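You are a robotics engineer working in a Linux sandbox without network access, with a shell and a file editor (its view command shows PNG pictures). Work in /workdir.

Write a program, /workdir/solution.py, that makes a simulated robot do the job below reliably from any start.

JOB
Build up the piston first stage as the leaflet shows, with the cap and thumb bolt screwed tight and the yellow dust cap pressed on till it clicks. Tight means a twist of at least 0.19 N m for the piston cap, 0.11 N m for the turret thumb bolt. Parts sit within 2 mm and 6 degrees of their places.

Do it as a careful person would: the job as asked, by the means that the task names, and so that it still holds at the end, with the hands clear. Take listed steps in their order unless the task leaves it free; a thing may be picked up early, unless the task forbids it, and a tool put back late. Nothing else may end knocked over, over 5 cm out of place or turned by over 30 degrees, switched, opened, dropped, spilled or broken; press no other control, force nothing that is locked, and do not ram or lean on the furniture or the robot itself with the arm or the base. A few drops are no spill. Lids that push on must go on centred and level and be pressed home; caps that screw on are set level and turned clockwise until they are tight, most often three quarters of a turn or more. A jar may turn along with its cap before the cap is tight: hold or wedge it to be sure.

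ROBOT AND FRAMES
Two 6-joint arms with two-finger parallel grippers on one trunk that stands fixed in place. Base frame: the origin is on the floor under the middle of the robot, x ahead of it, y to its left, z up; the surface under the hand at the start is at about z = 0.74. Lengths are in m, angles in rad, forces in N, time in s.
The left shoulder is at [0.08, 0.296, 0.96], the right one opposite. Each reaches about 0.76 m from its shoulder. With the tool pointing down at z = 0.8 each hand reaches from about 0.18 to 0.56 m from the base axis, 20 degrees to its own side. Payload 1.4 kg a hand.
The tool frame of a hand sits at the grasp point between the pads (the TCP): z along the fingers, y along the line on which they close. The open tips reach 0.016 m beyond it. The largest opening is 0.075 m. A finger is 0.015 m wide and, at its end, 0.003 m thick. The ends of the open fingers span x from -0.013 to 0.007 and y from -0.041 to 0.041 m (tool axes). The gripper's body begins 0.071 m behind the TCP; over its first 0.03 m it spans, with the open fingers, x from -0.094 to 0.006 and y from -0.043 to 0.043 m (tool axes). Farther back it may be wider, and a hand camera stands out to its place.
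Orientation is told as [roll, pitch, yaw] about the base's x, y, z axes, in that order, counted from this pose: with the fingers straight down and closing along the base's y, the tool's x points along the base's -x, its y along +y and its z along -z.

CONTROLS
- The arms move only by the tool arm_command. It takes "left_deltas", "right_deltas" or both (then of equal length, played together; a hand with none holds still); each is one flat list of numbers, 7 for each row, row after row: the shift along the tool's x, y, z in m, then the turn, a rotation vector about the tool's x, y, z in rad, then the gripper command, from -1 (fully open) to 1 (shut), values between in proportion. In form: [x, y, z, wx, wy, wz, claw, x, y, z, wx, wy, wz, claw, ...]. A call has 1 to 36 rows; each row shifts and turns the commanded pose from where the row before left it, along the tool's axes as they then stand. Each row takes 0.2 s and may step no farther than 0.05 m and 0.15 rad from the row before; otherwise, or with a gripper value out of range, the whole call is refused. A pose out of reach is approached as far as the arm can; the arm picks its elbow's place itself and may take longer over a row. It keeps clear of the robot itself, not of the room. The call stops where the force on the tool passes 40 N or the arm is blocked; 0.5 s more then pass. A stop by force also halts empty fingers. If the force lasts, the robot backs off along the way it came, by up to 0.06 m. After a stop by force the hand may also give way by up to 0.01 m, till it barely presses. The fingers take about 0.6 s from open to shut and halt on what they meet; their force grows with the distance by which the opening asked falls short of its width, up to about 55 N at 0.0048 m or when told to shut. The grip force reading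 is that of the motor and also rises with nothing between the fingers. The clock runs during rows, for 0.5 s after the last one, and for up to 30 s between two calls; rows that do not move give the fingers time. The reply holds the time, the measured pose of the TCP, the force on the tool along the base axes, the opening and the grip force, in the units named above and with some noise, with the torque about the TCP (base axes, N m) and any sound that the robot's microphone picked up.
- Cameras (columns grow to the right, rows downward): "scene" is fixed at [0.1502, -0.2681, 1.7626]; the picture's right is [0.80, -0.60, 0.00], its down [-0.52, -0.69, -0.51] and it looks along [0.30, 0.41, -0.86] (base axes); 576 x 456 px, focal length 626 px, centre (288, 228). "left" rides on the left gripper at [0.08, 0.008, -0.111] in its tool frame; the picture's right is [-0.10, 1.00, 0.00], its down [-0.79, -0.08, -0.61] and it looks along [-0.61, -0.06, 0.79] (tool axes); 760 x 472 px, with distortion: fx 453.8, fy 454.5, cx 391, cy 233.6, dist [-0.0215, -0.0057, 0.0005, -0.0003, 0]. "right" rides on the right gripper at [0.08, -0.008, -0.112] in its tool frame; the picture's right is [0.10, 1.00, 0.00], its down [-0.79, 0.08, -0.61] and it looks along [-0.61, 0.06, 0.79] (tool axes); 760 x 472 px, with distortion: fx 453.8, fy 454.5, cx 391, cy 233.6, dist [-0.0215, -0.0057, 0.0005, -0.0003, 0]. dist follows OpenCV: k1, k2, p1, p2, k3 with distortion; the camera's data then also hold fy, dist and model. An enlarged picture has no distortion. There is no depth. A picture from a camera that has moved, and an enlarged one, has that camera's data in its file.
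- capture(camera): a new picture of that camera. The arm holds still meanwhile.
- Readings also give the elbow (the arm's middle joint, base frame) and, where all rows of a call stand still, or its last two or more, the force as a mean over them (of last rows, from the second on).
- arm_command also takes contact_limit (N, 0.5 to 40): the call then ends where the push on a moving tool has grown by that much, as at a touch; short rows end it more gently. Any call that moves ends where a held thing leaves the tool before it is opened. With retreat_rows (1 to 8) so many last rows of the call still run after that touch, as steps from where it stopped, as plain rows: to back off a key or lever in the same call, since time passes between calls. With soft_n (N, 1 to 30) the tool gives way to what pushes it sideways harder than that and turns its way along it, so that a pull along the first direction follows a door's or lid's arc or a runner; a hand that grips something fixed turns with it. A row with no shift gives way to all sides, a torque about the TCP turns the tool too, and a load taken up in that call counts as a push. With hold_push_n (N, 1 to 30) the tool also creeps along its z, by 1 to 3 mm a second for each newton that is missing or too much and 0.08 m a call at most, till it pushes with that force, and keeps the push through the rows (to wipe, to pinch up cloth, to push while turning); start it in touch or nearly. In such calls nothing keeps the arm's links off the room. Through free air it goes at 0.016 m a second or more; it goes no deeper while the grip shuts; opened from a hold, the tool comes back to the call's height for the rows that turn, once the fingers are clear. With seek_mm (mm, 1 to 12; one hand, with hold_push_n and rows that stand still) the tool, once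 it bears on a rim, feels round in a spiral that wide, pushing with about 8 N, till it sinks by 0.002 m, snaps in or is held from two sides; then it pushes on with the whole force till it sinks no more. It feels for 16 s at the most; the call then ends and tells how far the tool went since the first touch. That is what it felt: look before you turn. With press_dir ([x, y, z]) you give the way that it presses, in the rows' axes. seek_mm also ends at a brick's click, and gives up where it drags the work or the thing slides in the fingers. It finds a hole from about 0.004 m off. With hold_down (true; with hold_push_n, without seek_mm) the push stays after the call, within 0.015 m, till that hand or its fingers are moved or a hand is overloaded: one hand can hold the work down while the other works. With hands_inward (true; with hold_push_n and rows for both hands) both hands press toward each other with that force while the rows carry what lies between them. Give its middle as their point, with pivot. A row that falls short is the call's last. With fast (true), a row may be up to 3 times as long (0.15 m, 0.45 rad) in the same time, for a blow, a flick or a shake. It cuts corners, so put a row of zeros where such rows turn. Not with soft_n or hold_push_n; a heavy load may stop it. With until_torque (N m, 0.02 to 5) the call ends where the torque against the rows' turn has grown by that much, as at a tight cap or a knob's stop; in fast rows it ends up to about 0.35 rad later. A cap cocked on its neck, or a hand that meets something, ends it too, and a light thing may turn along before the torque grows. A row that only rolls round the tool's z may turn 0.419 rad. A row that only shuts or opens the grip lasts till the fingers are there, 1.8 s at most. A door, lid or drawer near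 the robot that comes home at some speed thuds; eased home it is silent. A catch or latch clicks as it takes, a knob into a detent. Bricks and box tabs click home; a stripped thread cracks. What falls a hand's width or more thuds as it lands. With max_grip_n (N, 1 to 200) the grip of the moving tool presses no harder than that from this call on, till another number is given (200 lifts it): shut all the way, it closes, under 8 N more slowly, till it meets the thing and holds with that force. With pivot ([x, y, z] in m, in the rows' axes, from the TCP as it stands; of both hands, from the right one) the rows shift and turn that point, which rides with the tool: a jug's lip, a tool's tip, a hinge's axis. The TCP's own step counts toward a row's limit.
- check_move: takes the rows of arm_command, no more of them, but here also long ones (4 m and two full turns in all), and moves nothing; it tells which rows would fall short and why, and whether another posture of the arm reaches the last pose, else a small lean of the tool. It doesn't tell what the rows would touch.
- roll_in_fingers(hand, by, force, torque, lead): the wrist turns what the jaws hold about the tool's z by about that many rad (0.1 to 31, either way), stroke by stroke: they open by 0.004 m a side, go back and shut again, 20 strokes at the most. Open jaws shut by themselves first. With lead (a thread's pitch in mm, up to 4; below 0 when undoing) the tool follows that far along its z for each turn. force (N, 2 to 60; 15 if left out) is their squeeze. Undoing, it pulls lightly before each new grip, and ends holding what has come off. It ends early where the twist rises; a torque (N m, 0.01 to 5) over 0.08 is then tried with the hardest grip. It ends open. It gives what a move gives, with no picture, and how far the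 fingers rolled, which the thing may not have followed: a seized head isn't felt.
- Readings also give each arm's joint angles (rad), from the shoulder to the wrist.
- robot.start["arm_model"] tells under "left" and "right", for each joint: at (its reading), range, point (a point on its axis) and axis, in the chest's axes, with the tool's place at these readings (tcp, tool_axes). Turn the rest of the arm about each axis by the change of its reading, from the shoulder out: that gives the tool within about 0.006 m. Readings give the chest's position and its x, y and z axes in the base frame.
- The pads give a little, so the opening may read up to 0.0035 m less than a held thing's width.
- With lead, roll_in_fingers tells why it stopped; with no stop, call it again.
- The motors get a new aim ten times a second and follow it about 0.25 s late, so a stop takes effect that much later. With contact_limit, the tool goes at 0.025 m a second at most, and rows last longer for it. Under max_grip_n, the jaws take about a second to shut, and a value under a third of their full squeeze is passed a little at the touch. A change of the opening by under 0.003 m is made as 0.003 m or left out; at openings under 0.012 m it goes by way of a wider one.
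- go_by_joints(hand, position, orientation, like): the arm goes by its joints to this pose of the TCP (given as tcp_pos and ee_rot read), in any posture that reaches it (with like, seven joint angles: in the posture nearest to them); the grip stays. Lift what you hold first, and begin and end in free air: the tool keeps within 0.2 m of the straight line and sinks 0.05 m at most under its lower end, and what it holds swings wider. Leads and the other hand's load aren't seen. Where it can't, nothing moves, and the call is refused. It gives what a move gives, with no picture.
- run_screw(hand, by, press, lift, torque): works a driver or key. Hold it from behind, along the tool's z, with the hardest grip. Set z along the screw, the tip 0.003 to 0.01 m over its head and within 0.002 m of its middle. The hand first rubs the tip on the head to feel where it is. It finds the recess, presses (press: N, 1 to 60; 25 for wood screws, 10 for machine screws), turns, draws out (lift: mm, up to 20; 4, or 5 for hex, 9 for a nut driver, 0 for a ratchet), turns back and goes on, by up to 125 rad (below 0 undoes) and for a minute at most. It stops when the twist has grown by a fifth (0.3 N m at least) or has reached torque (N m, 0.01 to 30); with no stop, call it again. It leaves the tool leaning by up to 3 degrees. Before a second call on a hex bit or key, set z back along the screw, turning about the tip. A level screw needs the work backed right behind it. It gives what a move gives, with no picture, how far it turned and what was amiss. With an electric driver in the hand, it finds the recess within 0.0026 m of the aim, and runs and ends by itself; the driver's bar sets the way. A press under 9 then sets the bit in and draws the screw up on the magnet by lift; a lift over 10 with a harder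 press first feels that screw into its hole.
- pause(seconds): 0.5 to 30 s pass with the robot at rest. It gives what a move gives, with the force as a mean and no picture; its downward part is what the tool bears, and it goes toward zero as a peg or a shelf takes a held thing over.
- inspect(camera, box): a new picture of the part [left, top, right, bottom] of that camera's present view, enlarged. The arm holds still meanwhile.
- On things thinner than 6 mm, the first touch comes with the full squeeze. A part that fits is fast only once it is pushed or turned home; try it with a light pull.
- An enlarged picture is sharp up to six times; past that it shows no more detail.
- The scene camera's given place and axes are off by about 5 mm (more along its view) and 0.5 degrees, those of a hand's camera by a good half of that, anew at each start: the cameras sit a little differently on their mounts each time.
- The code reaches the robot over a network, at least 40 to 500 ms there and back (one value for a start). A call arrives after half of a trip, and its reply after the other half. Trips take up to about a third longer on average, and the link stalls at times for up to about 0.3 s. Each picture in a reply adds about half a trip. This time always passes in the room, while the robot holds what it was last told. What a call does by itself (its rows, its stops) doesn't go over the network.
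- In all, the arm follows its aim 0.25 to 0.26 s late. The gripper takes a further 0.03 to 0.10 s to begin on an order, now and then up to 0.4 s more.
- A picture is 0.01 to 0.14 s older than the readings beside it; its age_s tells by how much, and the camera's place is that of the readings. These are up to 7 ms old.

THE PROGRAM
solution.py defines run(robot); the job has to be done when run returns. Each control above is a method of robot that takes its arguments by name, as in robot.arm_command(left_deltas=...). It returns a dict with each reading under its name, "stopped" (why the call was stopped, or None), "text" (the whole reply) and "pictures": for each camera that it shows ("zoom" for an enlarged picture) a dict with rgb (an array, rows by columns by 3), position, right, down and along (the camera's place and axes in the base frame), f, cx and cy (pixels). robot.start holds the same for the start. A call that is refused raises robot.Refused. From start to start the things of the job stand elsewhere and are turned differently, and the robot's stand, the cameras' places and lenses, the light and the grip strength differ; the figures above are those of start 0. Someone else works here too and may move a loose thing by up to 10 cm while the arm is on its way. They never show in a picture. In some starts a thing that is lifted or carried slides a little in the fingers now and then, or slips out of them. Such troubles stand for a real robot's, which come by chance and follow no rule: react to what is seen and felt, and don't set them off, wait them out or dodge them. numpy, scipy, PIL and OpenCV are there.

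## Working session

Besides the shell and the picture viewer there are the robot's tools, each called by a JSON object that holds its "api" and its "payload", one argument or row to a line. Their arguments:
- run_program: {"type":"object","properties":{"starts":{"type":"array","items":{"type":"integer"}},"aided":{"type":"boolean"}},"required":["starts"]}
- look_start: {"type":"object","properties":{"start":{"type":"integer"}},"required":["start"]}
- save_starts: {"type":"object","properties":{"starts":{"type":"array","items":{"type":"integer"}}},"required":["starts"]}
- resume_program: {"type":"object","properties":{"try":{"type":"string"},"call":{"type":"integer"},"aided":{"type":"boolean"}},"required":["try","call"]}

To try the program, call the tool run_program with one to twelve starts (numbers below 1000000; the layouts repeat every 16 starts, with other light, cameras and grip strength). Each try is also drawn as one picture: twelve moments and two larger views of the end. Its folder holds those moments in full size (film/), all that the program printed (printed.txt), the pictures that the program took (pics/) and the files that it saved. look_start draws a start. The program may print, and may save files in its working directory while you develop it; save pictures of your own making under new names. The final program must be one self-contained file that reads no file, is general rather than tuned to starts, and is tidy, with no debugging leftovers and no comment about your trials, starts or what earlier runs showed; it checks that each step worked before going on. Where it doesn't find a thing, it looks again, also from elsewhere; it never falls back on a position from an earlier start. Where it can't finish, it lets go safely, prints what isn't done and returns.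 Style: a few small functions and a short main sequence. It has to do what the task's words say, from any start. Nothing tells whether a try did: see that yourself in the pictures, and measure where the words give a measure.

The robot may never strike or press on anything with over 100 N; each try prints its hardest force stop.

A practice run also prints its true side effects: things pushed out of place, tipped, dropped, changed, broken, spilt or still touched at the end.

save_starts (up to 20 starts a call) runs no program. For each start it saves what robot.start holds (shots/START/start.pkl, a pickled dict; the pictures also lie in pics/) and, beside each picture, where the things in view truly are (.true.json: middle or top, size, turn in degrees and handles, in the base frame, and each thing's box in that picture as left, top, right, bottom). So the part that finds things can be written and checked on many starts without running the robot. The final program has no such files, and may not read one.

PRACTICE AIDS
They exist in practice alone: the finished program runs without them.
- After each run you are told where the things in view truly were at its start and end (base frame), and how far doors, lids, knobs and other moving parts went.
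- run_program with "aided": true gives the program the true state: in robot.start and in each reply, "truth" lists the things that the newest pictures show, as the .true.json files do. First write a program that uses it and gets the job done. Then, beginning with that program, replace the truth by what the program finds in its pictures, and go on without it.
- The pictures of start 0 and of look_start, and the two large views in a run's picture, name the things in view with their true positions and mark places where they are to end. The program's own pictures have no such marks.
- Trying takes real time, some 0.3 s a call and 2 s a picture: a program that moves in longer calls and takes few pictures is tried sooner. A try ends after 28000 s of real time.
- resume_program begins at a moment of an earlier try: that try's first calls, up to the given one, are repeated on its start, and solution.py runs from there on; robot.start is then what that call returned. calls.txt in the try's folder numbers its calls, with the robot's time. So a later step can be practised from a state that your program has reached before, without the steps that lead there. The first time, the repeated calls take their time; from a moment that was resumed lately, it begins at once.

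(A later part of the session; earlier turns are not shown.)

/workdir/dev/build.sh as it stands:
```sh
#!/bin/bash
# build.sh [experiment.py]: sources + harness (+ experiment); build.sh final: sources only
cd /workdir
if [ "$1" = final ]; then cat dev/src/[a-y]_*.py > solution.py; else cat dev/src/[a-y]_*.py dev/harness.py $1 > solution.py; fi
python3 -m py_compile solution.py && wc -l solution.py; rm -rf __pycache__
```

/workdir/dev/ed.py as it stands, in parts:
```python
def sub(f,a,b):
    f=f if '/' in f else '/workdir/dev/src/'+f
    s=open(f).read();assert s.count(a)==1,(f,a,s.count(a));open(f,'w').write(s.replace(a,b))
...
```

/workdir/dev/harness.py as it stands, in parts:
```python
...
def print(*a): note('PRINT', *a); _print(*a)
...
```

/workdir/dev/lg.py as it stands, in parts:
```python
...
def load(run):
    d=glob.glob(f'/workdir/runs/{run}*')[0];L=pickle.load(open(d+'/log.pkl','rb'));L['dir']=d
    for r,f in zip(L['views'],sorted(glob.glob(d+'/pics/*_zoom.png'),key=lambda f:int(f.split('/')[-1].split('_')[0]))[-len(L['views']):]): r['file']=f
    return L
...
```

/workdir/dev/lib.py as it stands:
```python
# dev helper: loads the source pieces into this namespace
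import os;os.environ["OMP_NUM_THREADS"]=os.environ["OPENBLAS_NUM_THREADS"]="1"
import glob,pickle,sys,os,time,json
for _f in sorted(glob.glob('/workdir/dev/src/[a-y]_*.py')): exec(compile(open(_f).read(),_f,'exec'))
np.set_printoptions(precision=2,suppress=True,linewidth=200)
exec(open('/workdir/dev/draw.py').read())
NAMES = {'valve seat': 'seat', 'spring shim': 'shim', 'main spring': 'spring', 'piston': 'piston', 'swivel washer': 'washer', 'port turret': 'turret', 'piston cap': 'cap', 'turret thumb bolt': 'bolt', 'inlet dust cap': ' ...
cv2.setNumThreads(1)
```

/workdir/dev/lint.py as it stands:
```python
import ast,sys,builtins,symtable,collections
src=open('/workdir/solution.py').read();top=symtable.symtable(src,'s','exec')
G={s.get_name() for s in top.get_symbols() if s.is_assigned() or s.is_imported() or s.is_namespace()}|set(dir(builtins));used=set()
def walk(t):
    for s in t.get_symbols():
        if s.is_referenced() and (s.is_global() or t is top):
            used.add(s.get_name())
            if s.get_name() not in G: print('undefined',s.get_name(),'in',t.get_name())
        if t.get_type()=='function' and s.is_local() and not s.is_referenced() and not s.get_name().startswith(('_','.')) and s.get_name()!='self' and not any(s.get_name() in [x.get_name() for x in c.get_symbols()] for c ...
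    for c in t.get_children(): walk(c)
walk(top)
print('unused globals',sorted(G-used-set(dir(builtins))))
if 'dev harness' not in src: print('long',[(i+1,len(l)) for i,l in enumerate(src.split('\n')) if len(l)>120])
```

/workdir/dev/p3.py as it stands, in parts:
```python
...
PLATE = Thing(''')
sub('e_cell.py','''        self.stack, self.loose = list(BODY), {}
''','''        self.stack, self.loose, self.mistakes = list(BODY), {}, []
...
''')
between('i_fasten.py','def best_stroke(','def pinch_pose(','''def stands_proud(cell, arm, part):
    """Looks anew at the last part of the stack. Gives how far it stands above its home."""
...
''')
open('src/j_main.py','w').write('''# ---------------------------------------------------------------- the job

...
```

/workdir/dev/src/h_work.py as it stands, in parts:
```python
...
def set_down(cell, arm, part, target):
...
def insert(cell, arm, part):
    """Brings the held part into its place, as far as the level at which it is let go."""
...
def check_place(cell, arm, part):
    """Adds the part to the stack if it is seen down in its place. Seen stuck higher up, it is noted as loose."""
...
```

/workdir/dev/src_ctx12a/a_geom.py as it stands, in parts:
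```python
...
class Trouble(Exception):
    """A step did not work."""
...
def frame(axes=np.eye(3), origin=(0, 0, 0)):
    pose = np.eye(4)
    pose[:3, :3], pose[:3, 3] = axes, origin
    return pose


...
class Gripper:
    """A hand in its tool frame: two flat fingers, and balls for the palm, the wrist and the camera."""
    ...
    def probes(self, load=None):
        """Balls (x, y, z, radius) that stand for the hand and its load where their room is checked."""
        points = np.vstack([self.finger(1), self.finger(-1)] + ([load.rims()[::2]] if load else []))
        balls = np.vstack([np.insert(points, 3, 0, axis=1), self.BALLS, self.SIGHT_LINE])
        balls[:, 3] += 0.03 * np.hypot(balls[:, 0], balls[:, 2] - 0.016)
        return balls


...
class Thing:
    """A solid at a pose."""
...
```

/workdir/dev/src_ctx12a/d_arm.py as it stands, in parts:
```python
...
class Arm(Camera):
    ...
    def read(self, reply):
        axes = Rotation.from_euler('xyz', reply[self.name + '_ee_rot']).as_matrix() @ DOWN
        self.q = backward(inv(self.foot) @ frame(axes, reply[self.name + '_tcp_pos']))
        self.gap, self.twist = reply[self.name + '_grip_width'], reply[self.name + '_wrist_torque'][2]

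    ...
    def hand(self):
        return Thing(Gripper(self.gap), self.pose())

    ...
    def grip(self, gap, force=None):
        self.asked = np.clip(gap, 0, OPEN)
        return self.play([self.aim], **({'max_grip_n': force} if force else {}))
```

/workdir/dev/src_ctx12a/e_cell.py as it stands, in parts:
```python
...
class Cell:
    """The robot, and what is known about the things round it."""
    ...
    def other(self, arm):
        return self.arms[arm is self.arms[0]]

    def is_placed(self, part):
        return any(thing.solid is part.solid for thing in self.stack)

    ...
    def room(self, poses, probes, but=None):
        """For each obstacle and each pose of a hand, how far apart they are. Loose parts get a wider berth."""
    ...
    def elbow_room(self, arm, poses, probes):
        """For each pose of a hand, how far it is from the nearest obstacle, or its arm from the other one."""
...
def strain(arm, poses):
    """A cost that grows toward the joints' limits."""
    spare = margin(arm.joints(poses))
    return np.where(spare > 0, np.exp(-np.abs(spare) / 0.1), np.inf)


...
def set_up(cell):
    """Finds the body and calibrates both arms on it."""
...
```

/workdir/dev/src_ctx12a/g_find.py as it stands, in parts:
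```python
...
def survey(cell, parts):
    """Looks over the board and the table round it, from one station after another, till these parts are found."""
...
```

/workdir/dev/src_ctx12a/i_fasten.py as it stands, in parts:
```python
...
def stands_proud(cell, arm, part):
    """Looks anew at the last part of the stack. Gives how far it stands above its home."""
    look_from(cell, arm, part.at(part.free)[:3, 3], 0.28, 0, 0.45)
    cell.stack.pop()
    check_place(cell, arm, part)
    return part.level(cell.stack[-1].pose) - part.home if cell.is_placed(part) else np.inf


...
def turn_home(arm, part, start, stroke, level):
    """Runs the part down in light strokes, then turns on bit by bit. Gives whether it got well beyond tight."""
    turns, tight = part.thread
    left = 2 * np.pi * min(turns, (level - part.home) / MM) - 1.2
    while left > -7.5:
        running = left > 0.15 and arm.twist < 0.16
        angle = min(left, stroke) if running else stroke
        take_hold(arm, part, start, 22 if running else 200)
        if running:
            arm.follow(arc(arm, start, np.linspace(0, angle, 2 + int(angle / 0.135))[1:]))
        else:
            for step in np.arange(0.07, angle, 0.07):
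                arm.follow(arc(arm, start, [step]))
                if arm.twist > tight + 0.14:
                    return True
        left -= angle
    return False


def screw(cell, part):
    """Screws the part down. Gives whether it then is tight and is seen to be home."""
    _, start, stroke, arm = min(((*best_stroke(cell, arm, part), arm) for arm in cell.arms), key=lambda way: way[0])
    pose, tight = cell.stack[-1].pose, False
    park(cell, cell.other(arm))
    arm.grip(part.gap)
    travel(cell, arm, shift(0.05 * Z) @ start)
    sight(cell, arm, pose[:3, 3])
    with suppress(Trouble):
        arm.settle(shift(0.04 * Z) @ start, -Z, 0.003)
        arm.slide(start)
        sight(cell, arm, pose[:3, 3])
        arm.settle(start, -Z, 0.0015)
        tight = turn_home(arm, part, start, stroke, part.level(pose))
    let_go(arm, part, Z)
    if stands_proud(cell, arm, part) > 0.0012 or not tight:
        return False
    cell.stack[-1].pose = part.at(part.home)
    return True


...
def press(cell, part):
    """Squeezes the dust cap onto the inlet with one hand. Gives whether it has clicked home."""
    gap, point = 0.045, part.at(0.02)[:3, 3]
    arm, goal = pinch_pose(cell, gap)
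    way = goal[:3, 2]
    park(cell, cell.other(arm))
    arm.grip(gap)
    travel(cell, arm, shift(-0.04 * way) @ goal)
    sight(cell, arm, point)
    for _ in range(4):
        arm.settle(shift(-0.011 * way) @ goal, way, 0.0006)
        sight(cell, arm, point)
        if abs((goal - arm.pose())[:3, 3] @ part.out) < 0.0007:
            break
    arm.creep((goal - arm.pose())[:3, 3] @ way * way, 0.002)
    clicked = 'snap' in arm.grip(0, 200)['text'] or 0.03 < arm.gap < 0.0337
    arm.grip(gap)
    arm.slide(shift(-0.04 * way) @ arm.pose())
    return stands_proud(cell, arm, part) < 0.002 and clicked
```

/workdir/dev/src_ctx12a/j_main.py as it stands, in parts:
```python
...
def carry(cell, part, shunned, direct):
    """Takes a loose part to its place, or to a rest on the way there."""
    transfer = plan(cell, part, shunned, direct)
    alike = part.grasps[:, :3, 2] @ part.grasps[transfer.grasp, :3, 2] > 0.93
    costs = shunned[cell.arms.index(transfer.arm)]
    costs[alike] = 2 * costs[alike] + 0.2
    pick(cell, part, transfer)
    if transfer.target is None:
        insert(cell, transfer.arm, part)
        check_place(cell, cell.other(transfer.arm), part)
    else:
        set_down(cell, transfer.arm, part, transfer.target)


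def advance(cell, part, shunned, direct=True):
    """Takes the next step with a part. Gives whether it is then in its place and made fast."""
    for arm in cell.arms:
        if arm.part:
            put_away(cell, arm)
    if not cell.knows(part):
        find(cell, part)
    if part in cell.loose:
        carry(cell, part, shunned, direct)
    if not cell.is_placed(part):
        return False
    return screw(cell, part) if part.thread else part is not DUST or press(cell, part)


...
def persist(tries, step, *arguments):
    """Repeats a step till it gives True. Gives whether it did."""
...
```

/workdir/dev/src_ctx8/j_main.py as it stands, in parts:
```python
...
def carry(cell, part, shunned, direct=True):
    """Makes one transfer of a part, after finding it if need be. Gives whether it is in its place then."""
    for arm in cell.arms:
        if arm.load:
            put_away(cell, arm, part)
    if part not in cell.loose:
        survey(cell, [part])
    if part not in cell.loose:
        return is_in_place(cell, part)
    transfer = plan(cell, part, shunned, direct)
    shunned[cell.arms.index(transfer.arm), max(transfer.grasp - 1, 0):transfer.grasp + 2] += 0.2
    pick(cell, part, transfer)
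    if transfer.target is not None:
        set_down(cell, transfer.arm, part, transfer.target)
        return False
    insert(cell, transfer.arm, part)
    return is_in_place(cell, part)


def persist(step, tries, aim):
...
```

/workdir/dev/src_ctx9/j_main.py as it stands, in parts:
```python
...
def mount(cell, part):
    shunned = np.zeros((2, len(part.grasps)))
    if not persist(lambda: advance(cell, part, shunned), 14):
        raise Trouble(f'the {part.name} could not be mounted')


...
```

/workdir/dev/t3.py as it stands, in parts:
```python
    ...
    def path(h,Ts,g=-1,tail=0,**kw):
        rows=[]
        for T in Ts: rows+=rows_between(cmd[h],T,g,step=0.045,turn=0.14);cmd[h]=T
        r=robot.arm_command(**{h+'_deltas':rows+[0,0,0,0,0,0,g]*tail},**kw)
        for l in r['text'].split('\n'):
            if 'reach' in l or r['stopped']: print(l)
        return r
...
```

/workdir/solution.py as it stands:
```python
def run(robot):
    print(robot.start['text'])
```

View /workdir/m.png

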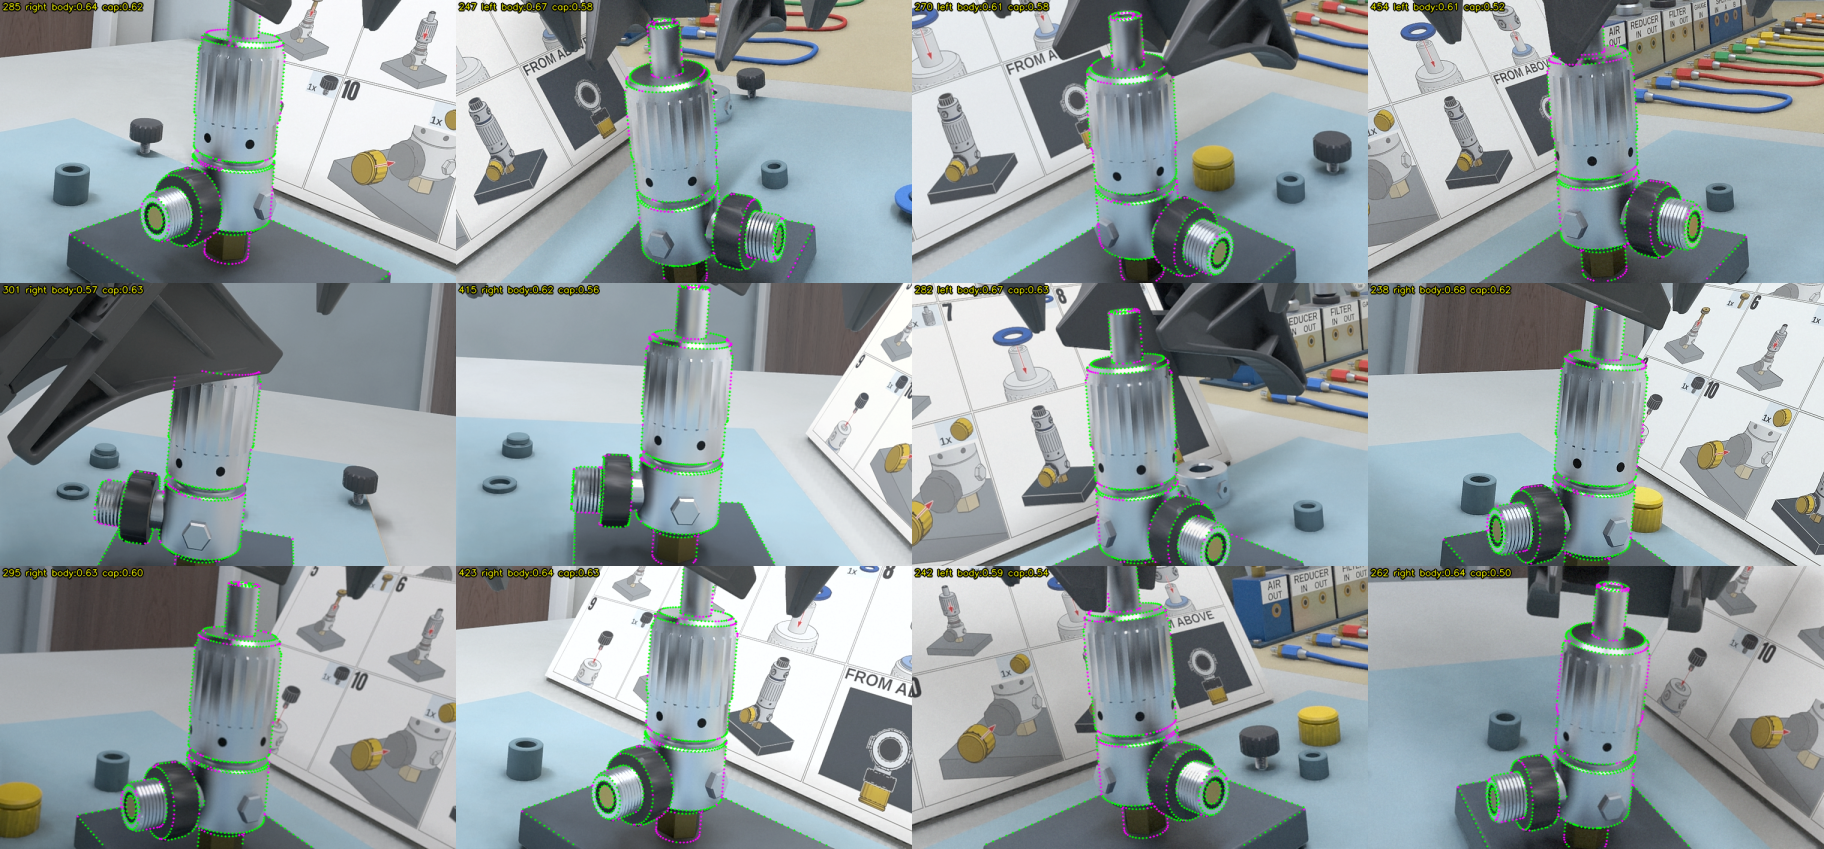

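```bash
cd /workdir && cat > dev/t86.py <<'E'
# watcher poses in the mock for three cost variants
import sys;sys.path.insert(0,'/workdir/dev')
import mock,lib
from lib import *
_lf=lib.look_from
REC=[]
def lf(cell,arm,point,distance,heading,pitch):
    if cell.other(arm).part:
        bearing = np.arctan2(*(point - (arm.base @ arm.foot)[:3, 3])[1::-1])
        yaw, tilt, scale = np.mgrid[-1.6:1.61:0.2, -0.36:1.11:0.16, 0.85:1.5:0.15].reshape(3, -1)
        poses = np.tile(frame(), (len(yaw), 1, 1))
        poses[:, :3, :3] = Rotation.from_euler('yz', np.c_[-tilt, bearing + yaw]).as_matrix() @ DOWN
        ray = np.outer(scale * distance, rot(-0.45 * Y) @ Z) + arm.mount[:3, 3]
        poses[:, :3, 3] = point - np.einsum('nij,nj->ni', poses[:, :3, :3], ray)
        costs = strain(arm, poses) + (yaw - heading) ** 2 + 2 * (tilt - pitch) ** 2 + 4 * (scale - 1) ** 2
        b=np.flatnonzero(np.isfinite(costs));room=cell.elbow_room(arm, poses[b], Gripper(OPEN).probes());c=costs[b]+np.exp((0.03-room)/.01)
        row=[cell.other(arm).part.name[:3]]
        for extra in (99,2,0):
            k=(c+extra*(scale[b]>1.2)).argmin();row.append((yaw[b][k],tilt[b][k],scale[b][k],room[k]*1e3,c[k]))
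        REC.append(row)
    return _lf(cell,arm,point,distance,heading,pitch)
lib.look_from=lf
def go(s):
    REC.clear();mock.go(s);return s,list(REC)
if __name__=='__main__':
    from multiprocessing import Pool
    R=Pool(2).map(go,range(16))
    for p in PARTS:
        rows=[(s,r) for s,rec in R for r in rec if r[0]==p.name[:3]];A=np.array([r[1:] for s,r in rows])
        print(p.name,'old: tilt %.2f scale %.2f room min %.0f med %.0f'%(A[:,0,1].mean(),A[:,0,2].mean(),A[:,0,3].min(),np.median(A[:,0,3])),'| +2: far in',[s for s,r in rows if r[2][2]>1.2],'room min %.0f'%A[:,1,3].min(),'| free: far %d, tilt %.2f'%((A[:,2,2]>1.2).sum(),A[:,2,1].mean()))
E
time python3 dev/t86.py
```

```text
Traceback (most recent call last):
  File "/workdir/dev/t86.py", line 30, in <module>
    print(p.name,'old: tilt %.2f scale %.2f room min %.0f med %.0f'%(A[:,0,1].mean(),A[:,0,2].mean(),A[:,0,3].min(),np.median(A[:,0,3])),'| +2: far in',[s for s,r in rows if r[2][2]>1.2],'room min %.0f'%A[:,1,3].min(),'| free: far %d, tilt %.2f'%((A[:,2,2]>1.2).sum(),A[:,2,1].mean()))
    ~~~~~^^^^^^^^^^^^^^^^^^^^^^^^^^^^^^^^^^^^^^^^^^^^^^^^^^^^^^^^^^^^^^^^^^^^^^^^^^^^^^^^^^^^^^^^^^^^^^^^^^^^^^^^^^^^^^^^^^^^^^^^^^^^^^^^^^^^^^^^^^^^^^^^^^^^^^^^^^^^^^^^^^^^^^^^^^^^^^^^^^^^^^^^^^^^^^^^^^^^^^^^^^^^^^^^^^^^^^^^^^^^^^^^^^^^^^^^^^^^^^^^^^^^^^^^^^^^^^^^^^^^^^^^^^^^^^^^^^^^
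  File "/workdir/dev/mock.py", line 38, in <lambda>
    lib.plan=plan2;lib.print=lambda *a:OUT.append(str(a)[16:46])
                                       ^^^
NameError: name 'OUT' is not defined

real	2m9.574s
user	4m8.490s
sys	0m0.711s
```

```bash
cd /workdir && sed -i 's/^_lf=lib.look_from/from builtins import print\n_lf=lib.look_from/; s/    for p in PARTS:$/    pickle.dump(R,open("\/workdir\/dev\/t86.pkl","wb"))\n    for p in PARTS:/' dev/t86.py && time python3 dev/t86.py
```

```text
seat old: tilt 0.93 scale 1.15 room min 39 med 42 | +2: far in [] room min 39 | free: far 16, tilt 0.62
shim old: tilt 0.91 scale 1.15 room min 38 med 41 | +2: far in [] room min 38 | free: far 16, tilt 0.61
spring old: tilt 0.94 scale 1.15 room min 36 med 42 | +2: far in [] room min 36 | free: far 16, tilt 0.63
piston old: tilt 0.92 scale 1.15 room min 36 med 40 | +2: far in [] room min 36 | free: far 16, tilt 0.63
cap old: tilt 0.89 scale 1.15 room min 5 med 38 | +2: far in [9] room min 27 | free: far 16, tilt 0.59
washer old: tilt 0.92 scale 1.15 room min 39 med 41 | +2: far in [] room min 39 | free: far 16, tilt 0.61
turret old: tilt 0.94 scale 1.15 room min 28 med 42 | +2: far in [] room min 28 | free: far 16, tilt 0.65
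bolt old: tilt 0.92 scale 1.15 room min 39 med 41 | +2: far in [] room min 39 | free: far 16, tilt 0.60
dust old: tilt 0.36 scale 1.15 room min 37 med 42 | +2: far in [] room min 37 | free: far 10, tilt 0.34
real	2m10.060s
user	4m10.879s
sys	0m0.773s
```

```bash
cd /workdir && python3 - <<'E'
import sys; sys.path.insert(0,'dev')
from ed import *
sub('e_cell.py',"""4 * (scale - 1) ** 2
    best =""","""4 * (scale - 1) ** 2
    costs += 2 * (scale > 1.2)
    best =""")
sub('i_fasten.py','''Gives whether it got well beyond tight."""
    turns, tight = part.thread
    left = 2 * np.pi * min(turns, (level - part.home) / MM) - 1.2
''','''Gives whether it got well beyond tight.

    The light strokes end a turn sooner if the part is already some way down, as its level is only a rough guide.
    """
    turns, tight = part.thread
    ahead = min((level - part.home) / MM, turns)
    left = max(2 * np.pi * (ahead - (ahead < turns - 0.5)) - 1.2, 0)
''')
sub('i_fasten.py','"""Screws the part down. Gives whether it then is tight and is seen to be home."""','"""Screws the part down, and checks that it then is tight and is seen to be home."""')
sub('i_fasten.py',"""> 0.0012 or not tight:
        return False
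    cell.stack[-1].pose = part.at(part.home)
    return True
""","""> 0.0016 or not tight:
        raise Trouble(f'the {part.name} is not screwed home')
    cell.stack[-1].pose = part.at(part.home)
""")
sub('i_fasten.py','with one hand. Gives whether it has clicked home."""','with one hand, and checks that it has clicked home."""')
sub('i_fasten.py',"""    return stands_proud(cell, arm, part) < 0.002 and clicked
""","""    if stands_proud(cell, arm, part) > 0.002 or not clicked:
        raise Trouble('the dust cap has not clicked home')
""")
sub('j_main.py',"""    if transfer.target is None:
        insert(cell, transfer.arm, part)
        check_place(cell, cell.other(transfer.arm), part)
    else:
        set_down(cell, transfer.arm, part, transfer.target)
""","""    if transfer.target is not None:
        return set_down(cell, transfer.arm, part, transfer.target)
    insert(cell, transfer.arm, part)
    check_place(cell, cell.other(transfer.arm), part)
    if not cell.is_placed(part):
        raise Trouble(f'the {part.name} is not seen down in its place')
""")
sub('j_main.py',"""    return screw(cell, part) if part.thread else part is not DUST or press(cell, part)
""","""    if part.thread:
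        screw(cell, part)
    if part is DUST:
        press(cell, part)
    return True
""")
E
sed -n '80,200p' dev/harness.py | cut -c1-220; ls shots | head -30 | tr '\n' ' '
```

```text
    return cell
def traced(name, fmt):
    f = globals()[name]
    def g(*a, **k):
        r = f(*a, **k); note(name, *fmt(r, *a)); return r
    globals()[name] = g
def _off(part, pose):
    o = inv(part.axis) @ pose; return 'xyz', o[:3, 3] * 1000, 'tilt', o[:2, 2] / DEG
def _lean(g): return np.arctan2(-g[0, 2], -g[2, 2]) / DEG
def _true(part):
    try: p = true_pose(part.name); return apply(p, part.middle) * 1000
    except Exception: return np.zeros(3)
_fit_held = fit_held; HELD = []
def fit_held(*a):
    r = _fit_held(*a); HELD.append(r[0]); return r
def _w(r, cell, arm, part, *a):
    sc = np.array(HELD); HELD.clear()
    return (*_off(part, r), 'load', arm.load.pose[:3, 3] * 1000, '%.0f' % _lean(inv(arm.load.pose)), 'sc', sc, 'err', np.round(apply(r, part.middle) * 1000 - _true(part), 1) if SPY.truth else '')
traced('watch', _w)
_recognise = recognise
def recognise(view, part, poses, others, *more):
    r = _recognise(view, part, poses, others, *more)
    if hasattr(view, 'rec'): view.rec['fits'] = [f for f in view.rec['fits'] if f.get('final') or f['things'][0][0] not in PART] + [dict(cam=view.pose.copy(), things=[(part.name, r[1])], others=[(_name(t.solid), t.pose) 
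    view.rec['loose'] = [(_name(t.solid), t.pose) for t in others]
    m = apply(r[1], part.middle) * 1000
    note('  recognise', part.name, r[0], np.round(m), r[1][:3, 2], 'err', np.round(m - _true(part), 1) if SPY.truth else '')
    return r
traced('plan', lambda r, cell, part, *a: (part.name, r.arm.name, 'lean %.0f' % _lean(part.grasps[r.grasp]), 'w %.0f' % (1000 * part.widths[r.grasp]), 'cost', r.cost, None if r.target is None else (r.target[:3, 3] * 1000,
traced('pick', lambda r, cell, part, tr: ('gap', tr.arm.gap * 1000, 'of', part.widths[tr.grasp] * 1000))
traced('seen_at_place', lambda r, cell, arm, part: (part.name, arm.name, r * 1000, 'sc', LOG['views'][-1]['fits'][-1]['score'], 'true', _true(part) - 1000 * part.solid.height / 2 * part.out))
_surface = View.surface
def _sf(self, *a):
    self.last_surface = r = _surface(self, *a); LOG['surface'] = r; return r
View.surface = _sf
traced('bore_is_filled', lambda r, *a: (r, LOG['surface']))
traced('stands_proud', lambda r, cell, arm, part: (part.name, r * 1000, 'yaws', _yaw('body')))
traced('screw', lambda r, cell, part: (part.name, r))
def _yaw(name):
    return [t.get('yaw') for n, t in SPY.truth.items() if NAMES.get(n) == name]
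_take_hold = take_hold; TW = []
def take_hold(arm, part, start, squeeze):
    _flush(arm)
    try: _take_hold(arm, part, start, squeeze)
    finally: TW.extend([SPY.n, 'hold %d gap %.1f off %s' % (squeeze, arm.gap * 1000, np.round((arm.pose() - start)[:3, 3] * 1000, 1))])
def _flush(arm):
    if TW:
        note('  ' + TW[1], 'twists', [c['reply'][arm.name + '_wrist_torque'][2] for c in LOG['calls'] if c['n'] >= TW[0] and 'left_tcp_pos' in c['reply']], 'F', SPY.last.get(arm.name + '_wrist_force')); TW.clear()
_turn_home = turn_home
def turn_home(arm, part, start, stroke, level):
    note('turn_home', part.name, arm.name, 'lean %.0f stroke %.0f level %.1f' % (np.arccos(-start[2, 2]) / DEG, stroke / DEG, level * 1000))
    try: return _turn_home(arm, part, start, stroke, level)
    except Trouble as e: note('TROUBLE', e); raise
    finally: _flush(arm)
traced('sight', lambda r, cell, arm, p: (LOG['views'][-1]['fits'][-1]['score'], (LOG['views'][-1]['fits'][-1]['cam'] - LOG['views'][-1]['pose0'])[:3, 3] * 1000, 'yaws', _yaw('body'), _yaw('cap'), _yaw('bolt')))
traced('survey', lambda r, cell, parts: ('missing', [p.name for p in parts if p not in cell.loose]))
traced('set_down', lambda r, cell, arm, part, t: (part.name,))
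traced('put_away', lambda r, cell, arm: (arm.name,))
traced('press', lambda r, cell, part: (r, [(c['reply'].get('left_grip_width'), c['reply'].get('right_grip_width'), 'snap' in c['reply']['text']) for c in LOG['calls'] if c['kw'].get('max_grip_n') == 200][-1:]))
_look_over = look_over
def look_over(cell, arm, middle, hunches):
    note('station', arm.name, middle, [p.name for p in hunches]); n = len(LOG['views']); known = [(_name(t.solid), t.pose) for t in cell.loose.values()]
    _look_over(cell, arm, middle, hunches); LOG['views'][n].update(station=True, known=known, stack=[(_name(t.solid), t.pose) for t in cell.stack])
_print = print
def print(*a): note('PRINT', *a); _print(*a)
_settle, _creep, _order = Arm.settle, Arm.creep, Arm.order
def _s(self, goal, way, within):
    n = SPY.n
    try: _settle(self, goal, way, within)
    finally: note('  settle', SPY.n - n, (self.pose() - goal)[:3, 3] * 1000, 'sag', np.round(self.sag * 1000))
def _c(self, motion, *a):
    p = self.pose(); r = _creep(self, motion, *a); note('  creep', motion * 1000, 'went', (self.pose() - p)[:3, 3] * 1000); return r
def _o(self, control, **k):
    r = _order(self, control, **k); x = [l for l in r['text'].split('\n') if not l.startswith(('left', 'right', 'chest', 'time_s', 'truth', 'stops so'))]
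    if x: note('  !', *x)
    return r
Arm.settle, Arm.creep, Arm.order = _s, _c, _o
0 1 10 11 12 13 14 15 2 3 4 5 6 7 8 9 
```

{"api": "save_starts", "payload": {
  "starts": [133]
}}

```text
shots/133: start.pkl, pics/000_scene.true.json, pics/000_right.true.json, pics/000_left.true.json
```

```bash
cd /workdir && cat > dev/e11.py <<'E'

REST = True
def experiment(robot):
    now = robot.start; robot.start = pickle.load(open('/workdir/shots/133/start.pkl', 'rb'))
    cell = Cell(robot)
    for a in cell.arms: a.read(now); a.aim = a.q
    cell.stack += [Thing(p.solid, p.at(p.home)) for p in PARTS[:5]]
    cell.arms[0].grip(OPEN)
    set_up(cell)
    stands_proud(cell, cell.arms[0], CAP)
    sh = lambda p: np.zeros((2, len(p.grasps)))
    print('cap', persist(4, advance, cell, CAP, sh(CAP)))
    if REST:
        global turn_home
        real, first = turn_home, [1]
        def turn_home(arm, part, start, stroke, level):
            return real(arm, part, start, stroke, part.home if first and first.pop() else level)
        survey(cell, PARTS[5:])
        for p in PARTS[5:]: print(p.name, persist(6, advance, cell, p, sh(p)))
    for a in cell.arms: persist(3, withdraw, cell, a)
E
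sed -i 's/^REST = True/REST = False/' dev/e11.py && dev/build.sh dev/e11.py
```

```text
1781 solution.py
```

{"api": "resume_program", "payload": {
  "try": "025_start133",
  "call": 395
}}

```text
start 133: the program ran to its end; ended at 675 s after 48 calls; force stops 0; side effects: none; picture: runs/028_start133/film.png
truly, at the start (base frame, m): valve seat middle [0.406, 0.307, 0.759], turned -8.0 degrees; spring shim middle [0.335, 0.26, 0.761], turned -90.0 degrees; main spring middle [0.344, 0.159, 0.765], turned 100.0 degrees; piston middle [0.268, 0.326, 0.773], turned 89.0 degrees; swivel washer middle [0.33, -0.055, 0.761], turned -90.0 degrees; port turret middle [0.305, 0.026, 0.762], turned 32.0 degrees; piston cap middle [0.265, 0.165, 0.772], turned 79.0 degrees; turret thumb bolt middle [0.294, -0.194, 0.763], turned 54.0 degrees; inlet dust cap middle [0.485, -0.118, 0.761], turned -43.0 degrees; first stage body middle [0.43, 0.07, 0.794], turned -90.0 degrees; first stage job board middle [0.405, 0.07, 0.755], turned -90.0 degrees; first stage leaflet middle [0.688, 0.145, 0.873], turned -91.0 degrees
truly, at the end (base frame, m): swivel washer middle [0.33, -0.055, 0.761], turned -90.0 degrees; port turret middle [0.305, 0.026, 0.762], turned 32.0 degrees; piston cap middle [0.43, 0.07, 0.86], turned -167.0 degrees; turret thumb bolt middle [0.294, -0.194, 0.763], turned 54.0 degrees; inlet dust cap middle [0.485, -0.118, 0.761], turned -43.0 degrees; blue hose middle [0.552, -0.355, 0.744]; red hose middle [0.552, -0.473, 0.744]; green hose middle [0.552, -0.591, 0.744]
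cap True
```

```bash
cd /workdir && grep -E "turn_home|hold|proud|TROUBLE|!" runs/028_start133/log.txt | cut -c1-220; sed -i 's/^REST = False/REST = True/' dev/e11.py && dev/build.sh dev/e11.py
```

```text
[31 647s] stands_proud cap 0.60 yaws []
[38 660s] turn_home cap left lean 8 stroke 165 level 68.8
[42 664s]   hold 200 gap 42.0 off [0.3 0.2 1.1] twists [0.02, 0.64] F [0.9, -1.0, 3.1]
[46 670s] stands_proud cap 0.76 yaws []
1781 solution.py
```

{"api": "resume_program", "payload": {
  "try": "025_start133",
  "call": 355
}}

```text
start 133: the program ran to its end; ended at 1420 s after 667 calls; force stops 0; side effects: none; picture: runs/029_start133/film.png
truly, at the start (base frame, m): valve seat middle [0.406, 0.307, 0.759], turned -8.0 degrees; spring shim middle [0.335, 0.26, 0.761], turned -90.0 degrees; main spring middle [0.344, 0.159, 0.765], turned 100.0 degrees; piston middle [0.268, 0.326, 0.773], turned 89.0 degrees; swivel washer middle [0.33, -0.055, 0.761], turned -90.0 degrees; port turret middle [0.305, 0.026, 0.762], turned 32.0 degrees; piston cap middle [0.265, 0.165, 0.772], turned 79.0 degrees; turret thumb bolt middle [0.294, -0.194, 0.763], turned 54.0 degrees; inlet dust cap middle [0.485, -0.118, 0.761], turned -43.0 degrees; first stage body middle [0.43, 0.07, 0.794], turned -90.0 degrees; first stage job board middle [0.405, 0.07, 0.755], turned -90.0 degrees; first stage leaflet middle [0.688, 0.145, 0.873], turned -91.0 degrees
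truly, at the end (base frame, m): valve seat middle [0.431, 0.069, 0.817], turned -40.0 degrees; spring shim middle [0.431, 0.069, 0.83], turned 15.0 degrees; main spring middle [0.431, 0.069, 0.846], turned 123.0 degrees; swivel washer middle [0.43, 0.069, 0.877], turned -135.0 degrees; port turret middle [0.43, 0.069, 0.89], turned 47.0 degrees; piston cap middle [0.431, 0.069, 0.86], turned -157.0 degrees; turret thumb bolt middle [0.431, 0.069, 0.902], turned 91.0 degrees; inlet dust cap middle [0.382, 0.07, 0.802], turned -92.0 degrees; blue hose middle [0.552, -0.355, 0.744]; red hose middle [0.552, -0.473, 0.744]; green hose middle [0.552, -0.591, 0.744]
cap True
washer True
turret True
trying again: the bolt is not screwed home
trying again: the bolt is not screwed home
bolt True
trying again: the dust is not where it was
dust True
```

```bash
cd /workdir && grep -E "turn_home|  hold|proud|TROUBLE|!|press" runs/029_start133/log.txt | sed -E 's/twists \[.*(([-0-9.]+, ){4}[-0-9.]+)\]/twists ..\1/' | cut -c1-170
```

```text
[31 540s] stands_proud cap 3.17 yaws []
[39 554s] turn_home cap left lean 8 stroke 165 level 71.4
[43 563s]   hold 22 gap 41.7 off [0.5 0.5 1.3] twists [0.02, 0.09] F [-0.7, 0.4, -1.1]
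[47 576s]   hold 22 gap 42.0 off [ 0.3  1.2 -0.3] twists [-0.06, 0.06] F [-1.5, 0.3, -0.5]
[51 590s]   hold 22 gap 42.3 off [ 0.8  1.7 -1. ] twists [-0.05, 0.1] F [2.8, -2.1, 2.1]
[55 604s]   hold 22 gap 41.7 off [0.3 0.8 0.3] twists [-0.05, 0.09] F [2.3, -0.6, 0.3]
[59 614s]   hold 22 gap 42.3 off [ 0.8  1.2 -0.8] twists [0.03, 0.05] F [-5.1, 3.2, -0.8]
[103 654s]   hold 200 gap 41.7 off [ 0.6  1.3 -0.6] twists ..4, 0.06, 0.08, 0.09, 0.08 F [1.6, -1.7, -0.1]
[126 680s]   hold 200 gap 42.0 off [ 0.5  1.4 -1. ] twists ..4, 0.18, 0.24, 0.26, 0.37 F [-0.1, 0.1, -4.8]
[130 684s] stands_proud cap 0.70 yaws []
[261 882s] turn_home bolt left lean 23 stroke 120 level 138.3
[293 910s]   hold 200 gap 24.6 off [1.3 0.1 0.9] twists ..6, 0.07, 0.11, 0.11, 0.03 F [-1.9, 0.4, 0.1]
[325 941s]   hold 200 gap 24.6 off [1.1 0.4 1.8] twists ..4, 0.03, 0.05, 0.05, 0.07 F [0.4, 0.1, 0.3]
[357 971s]   hold 200 gap 24.9 off [1.5 0.7 1.5] twists ..7, 0.09, 0.08, 0.05, 0.07 F [-2.5, 3.4, -0.1]
[389 1002s]   hold 200 gap 24.9 off [2.  0.6 1.4] twists ..4, 0.05, 0.02, 0.07, 0.09 F [-4.2, 2.0, -0.1]
[393 1008s] stands_proud bolt 4.61 yaws []
[401 1020s] turn_home bolt left lean 23 stroke 120 level 142.9
[405 1028s]   hold 22 gap 24.9 off [1.7 0.8 2.8] twists [-0.05, 0.04] F [-3.7, 1.7, 0.4]
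[409 1039s]   hold 22 gap 24.9 off [1.5 1.  3.3] twists [-0.02, 0.06] F [-4.3, 1.4, 0.0]
[413 1050s]   hold 22 gap 24.6 off [1.2 0.1 2.2] twists [-0.07, 0.08] F [-3.4, 2.1, -0.7]
[417 1060s]   hold 22 gap 24.9 off [1.4 0.8 2.5] twists [-0.05, 0.08] F [-2.9, 1.7, -0.2]
[421 1071s]   hold 22 gap 24.9 off [2.1 0.8 2.5] twists [-0.02, 0.07] F [-4.3, 2.1, 0.6]
[425 1082s]   hold 22 gap 24.6 off [1.4 0.8 2.9] twists [-0.01, 0.04] F [-2.5, 0.5, 0.2]
[429 1093s]   hold 22 gap 24.9 off [1.3 0.5 2.3] twists [-0.06, 0.09] F [-4.3, 2.5, -0.3]
[433 1104s]   hold 22 gap 24.9 off [1.4 0.7 2.7] twists [-0.01, 0.05] F [-4.9, 1.7, 0.6]
[437 1115s]   hold 22 gap 24.9 off [2.2 1.  2.8] twists [-0.03, 0.04] F [0.0, 0.3, -0.6]
[441 1126s]   hold 22 gap 24.6 off [1.3 0.5 2.6] twists [-0.02, 0.05] F [-3.3, 2.1, -0.1]
[445 1135s]   hold 22 gap 24.9 off [1.  0.3 2.6] twists [-0.01, 0.06] F [2.0, -1.1, 1.4]
[477 1164s]   hold 200 gap 24.6 off [1.  0.5 3.1] twists ..7, 0.06, 0.11, 0.03, 0.02 F [-3.7, 1.7, 0.0]
[509 1194s]   hold 200 gap 24.4 off [2.4 0.8 3. ] twists ..5, 0.02, 0.09, 0.09, 0.08 F [-0.9, -0.1, -0.1]
[541 1224s]   hold 200 gap 24.4 off [1.4 0.5 3.9] twists ..6, 0.09, 0.01, 0.01, 0.09 F [-5.0, 2.1, -0.1]
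[573 1255s]   hold 200 gap 24.4 off [1.5 0.2 3.1] twists ..4, 0.07, 0.08, 0.1, 0.12 F [-3.2, 1.1, 0.2]
[577 1261s] stands_proud bolt 0.05 yaws []
[584 1272s] turn_home bolt left lean 23 stroke 120 level 138.4
[591 1278s]   hold 200 gap 24.4 off [0.8 0.6 2.4] twists ..1, 0.09, 0.15, 0.2, 0.26 F [2.3, -3.6, 2.0]
[595 1284s] stands_proud bolt -0.04 yaws []
[661 1409s]   ! heard: snap
[665 1415s] stands_proud dust 0.19 yaws []
[665 1415s] press None [(0.0423, 0.0328, True)]
```

```bash
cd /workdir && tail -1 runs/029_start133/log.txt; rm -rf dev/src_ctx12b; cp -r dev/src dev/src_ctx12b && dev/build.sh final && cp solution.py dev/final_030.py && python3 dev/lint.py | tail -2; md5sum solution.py
```

```text
[667 1420s] real 6408.20 cpu 77.50
1606 solution.py
unused globals ['run']
long []
bab0222be93294e431ef2f94790e6cad  solution.py
```

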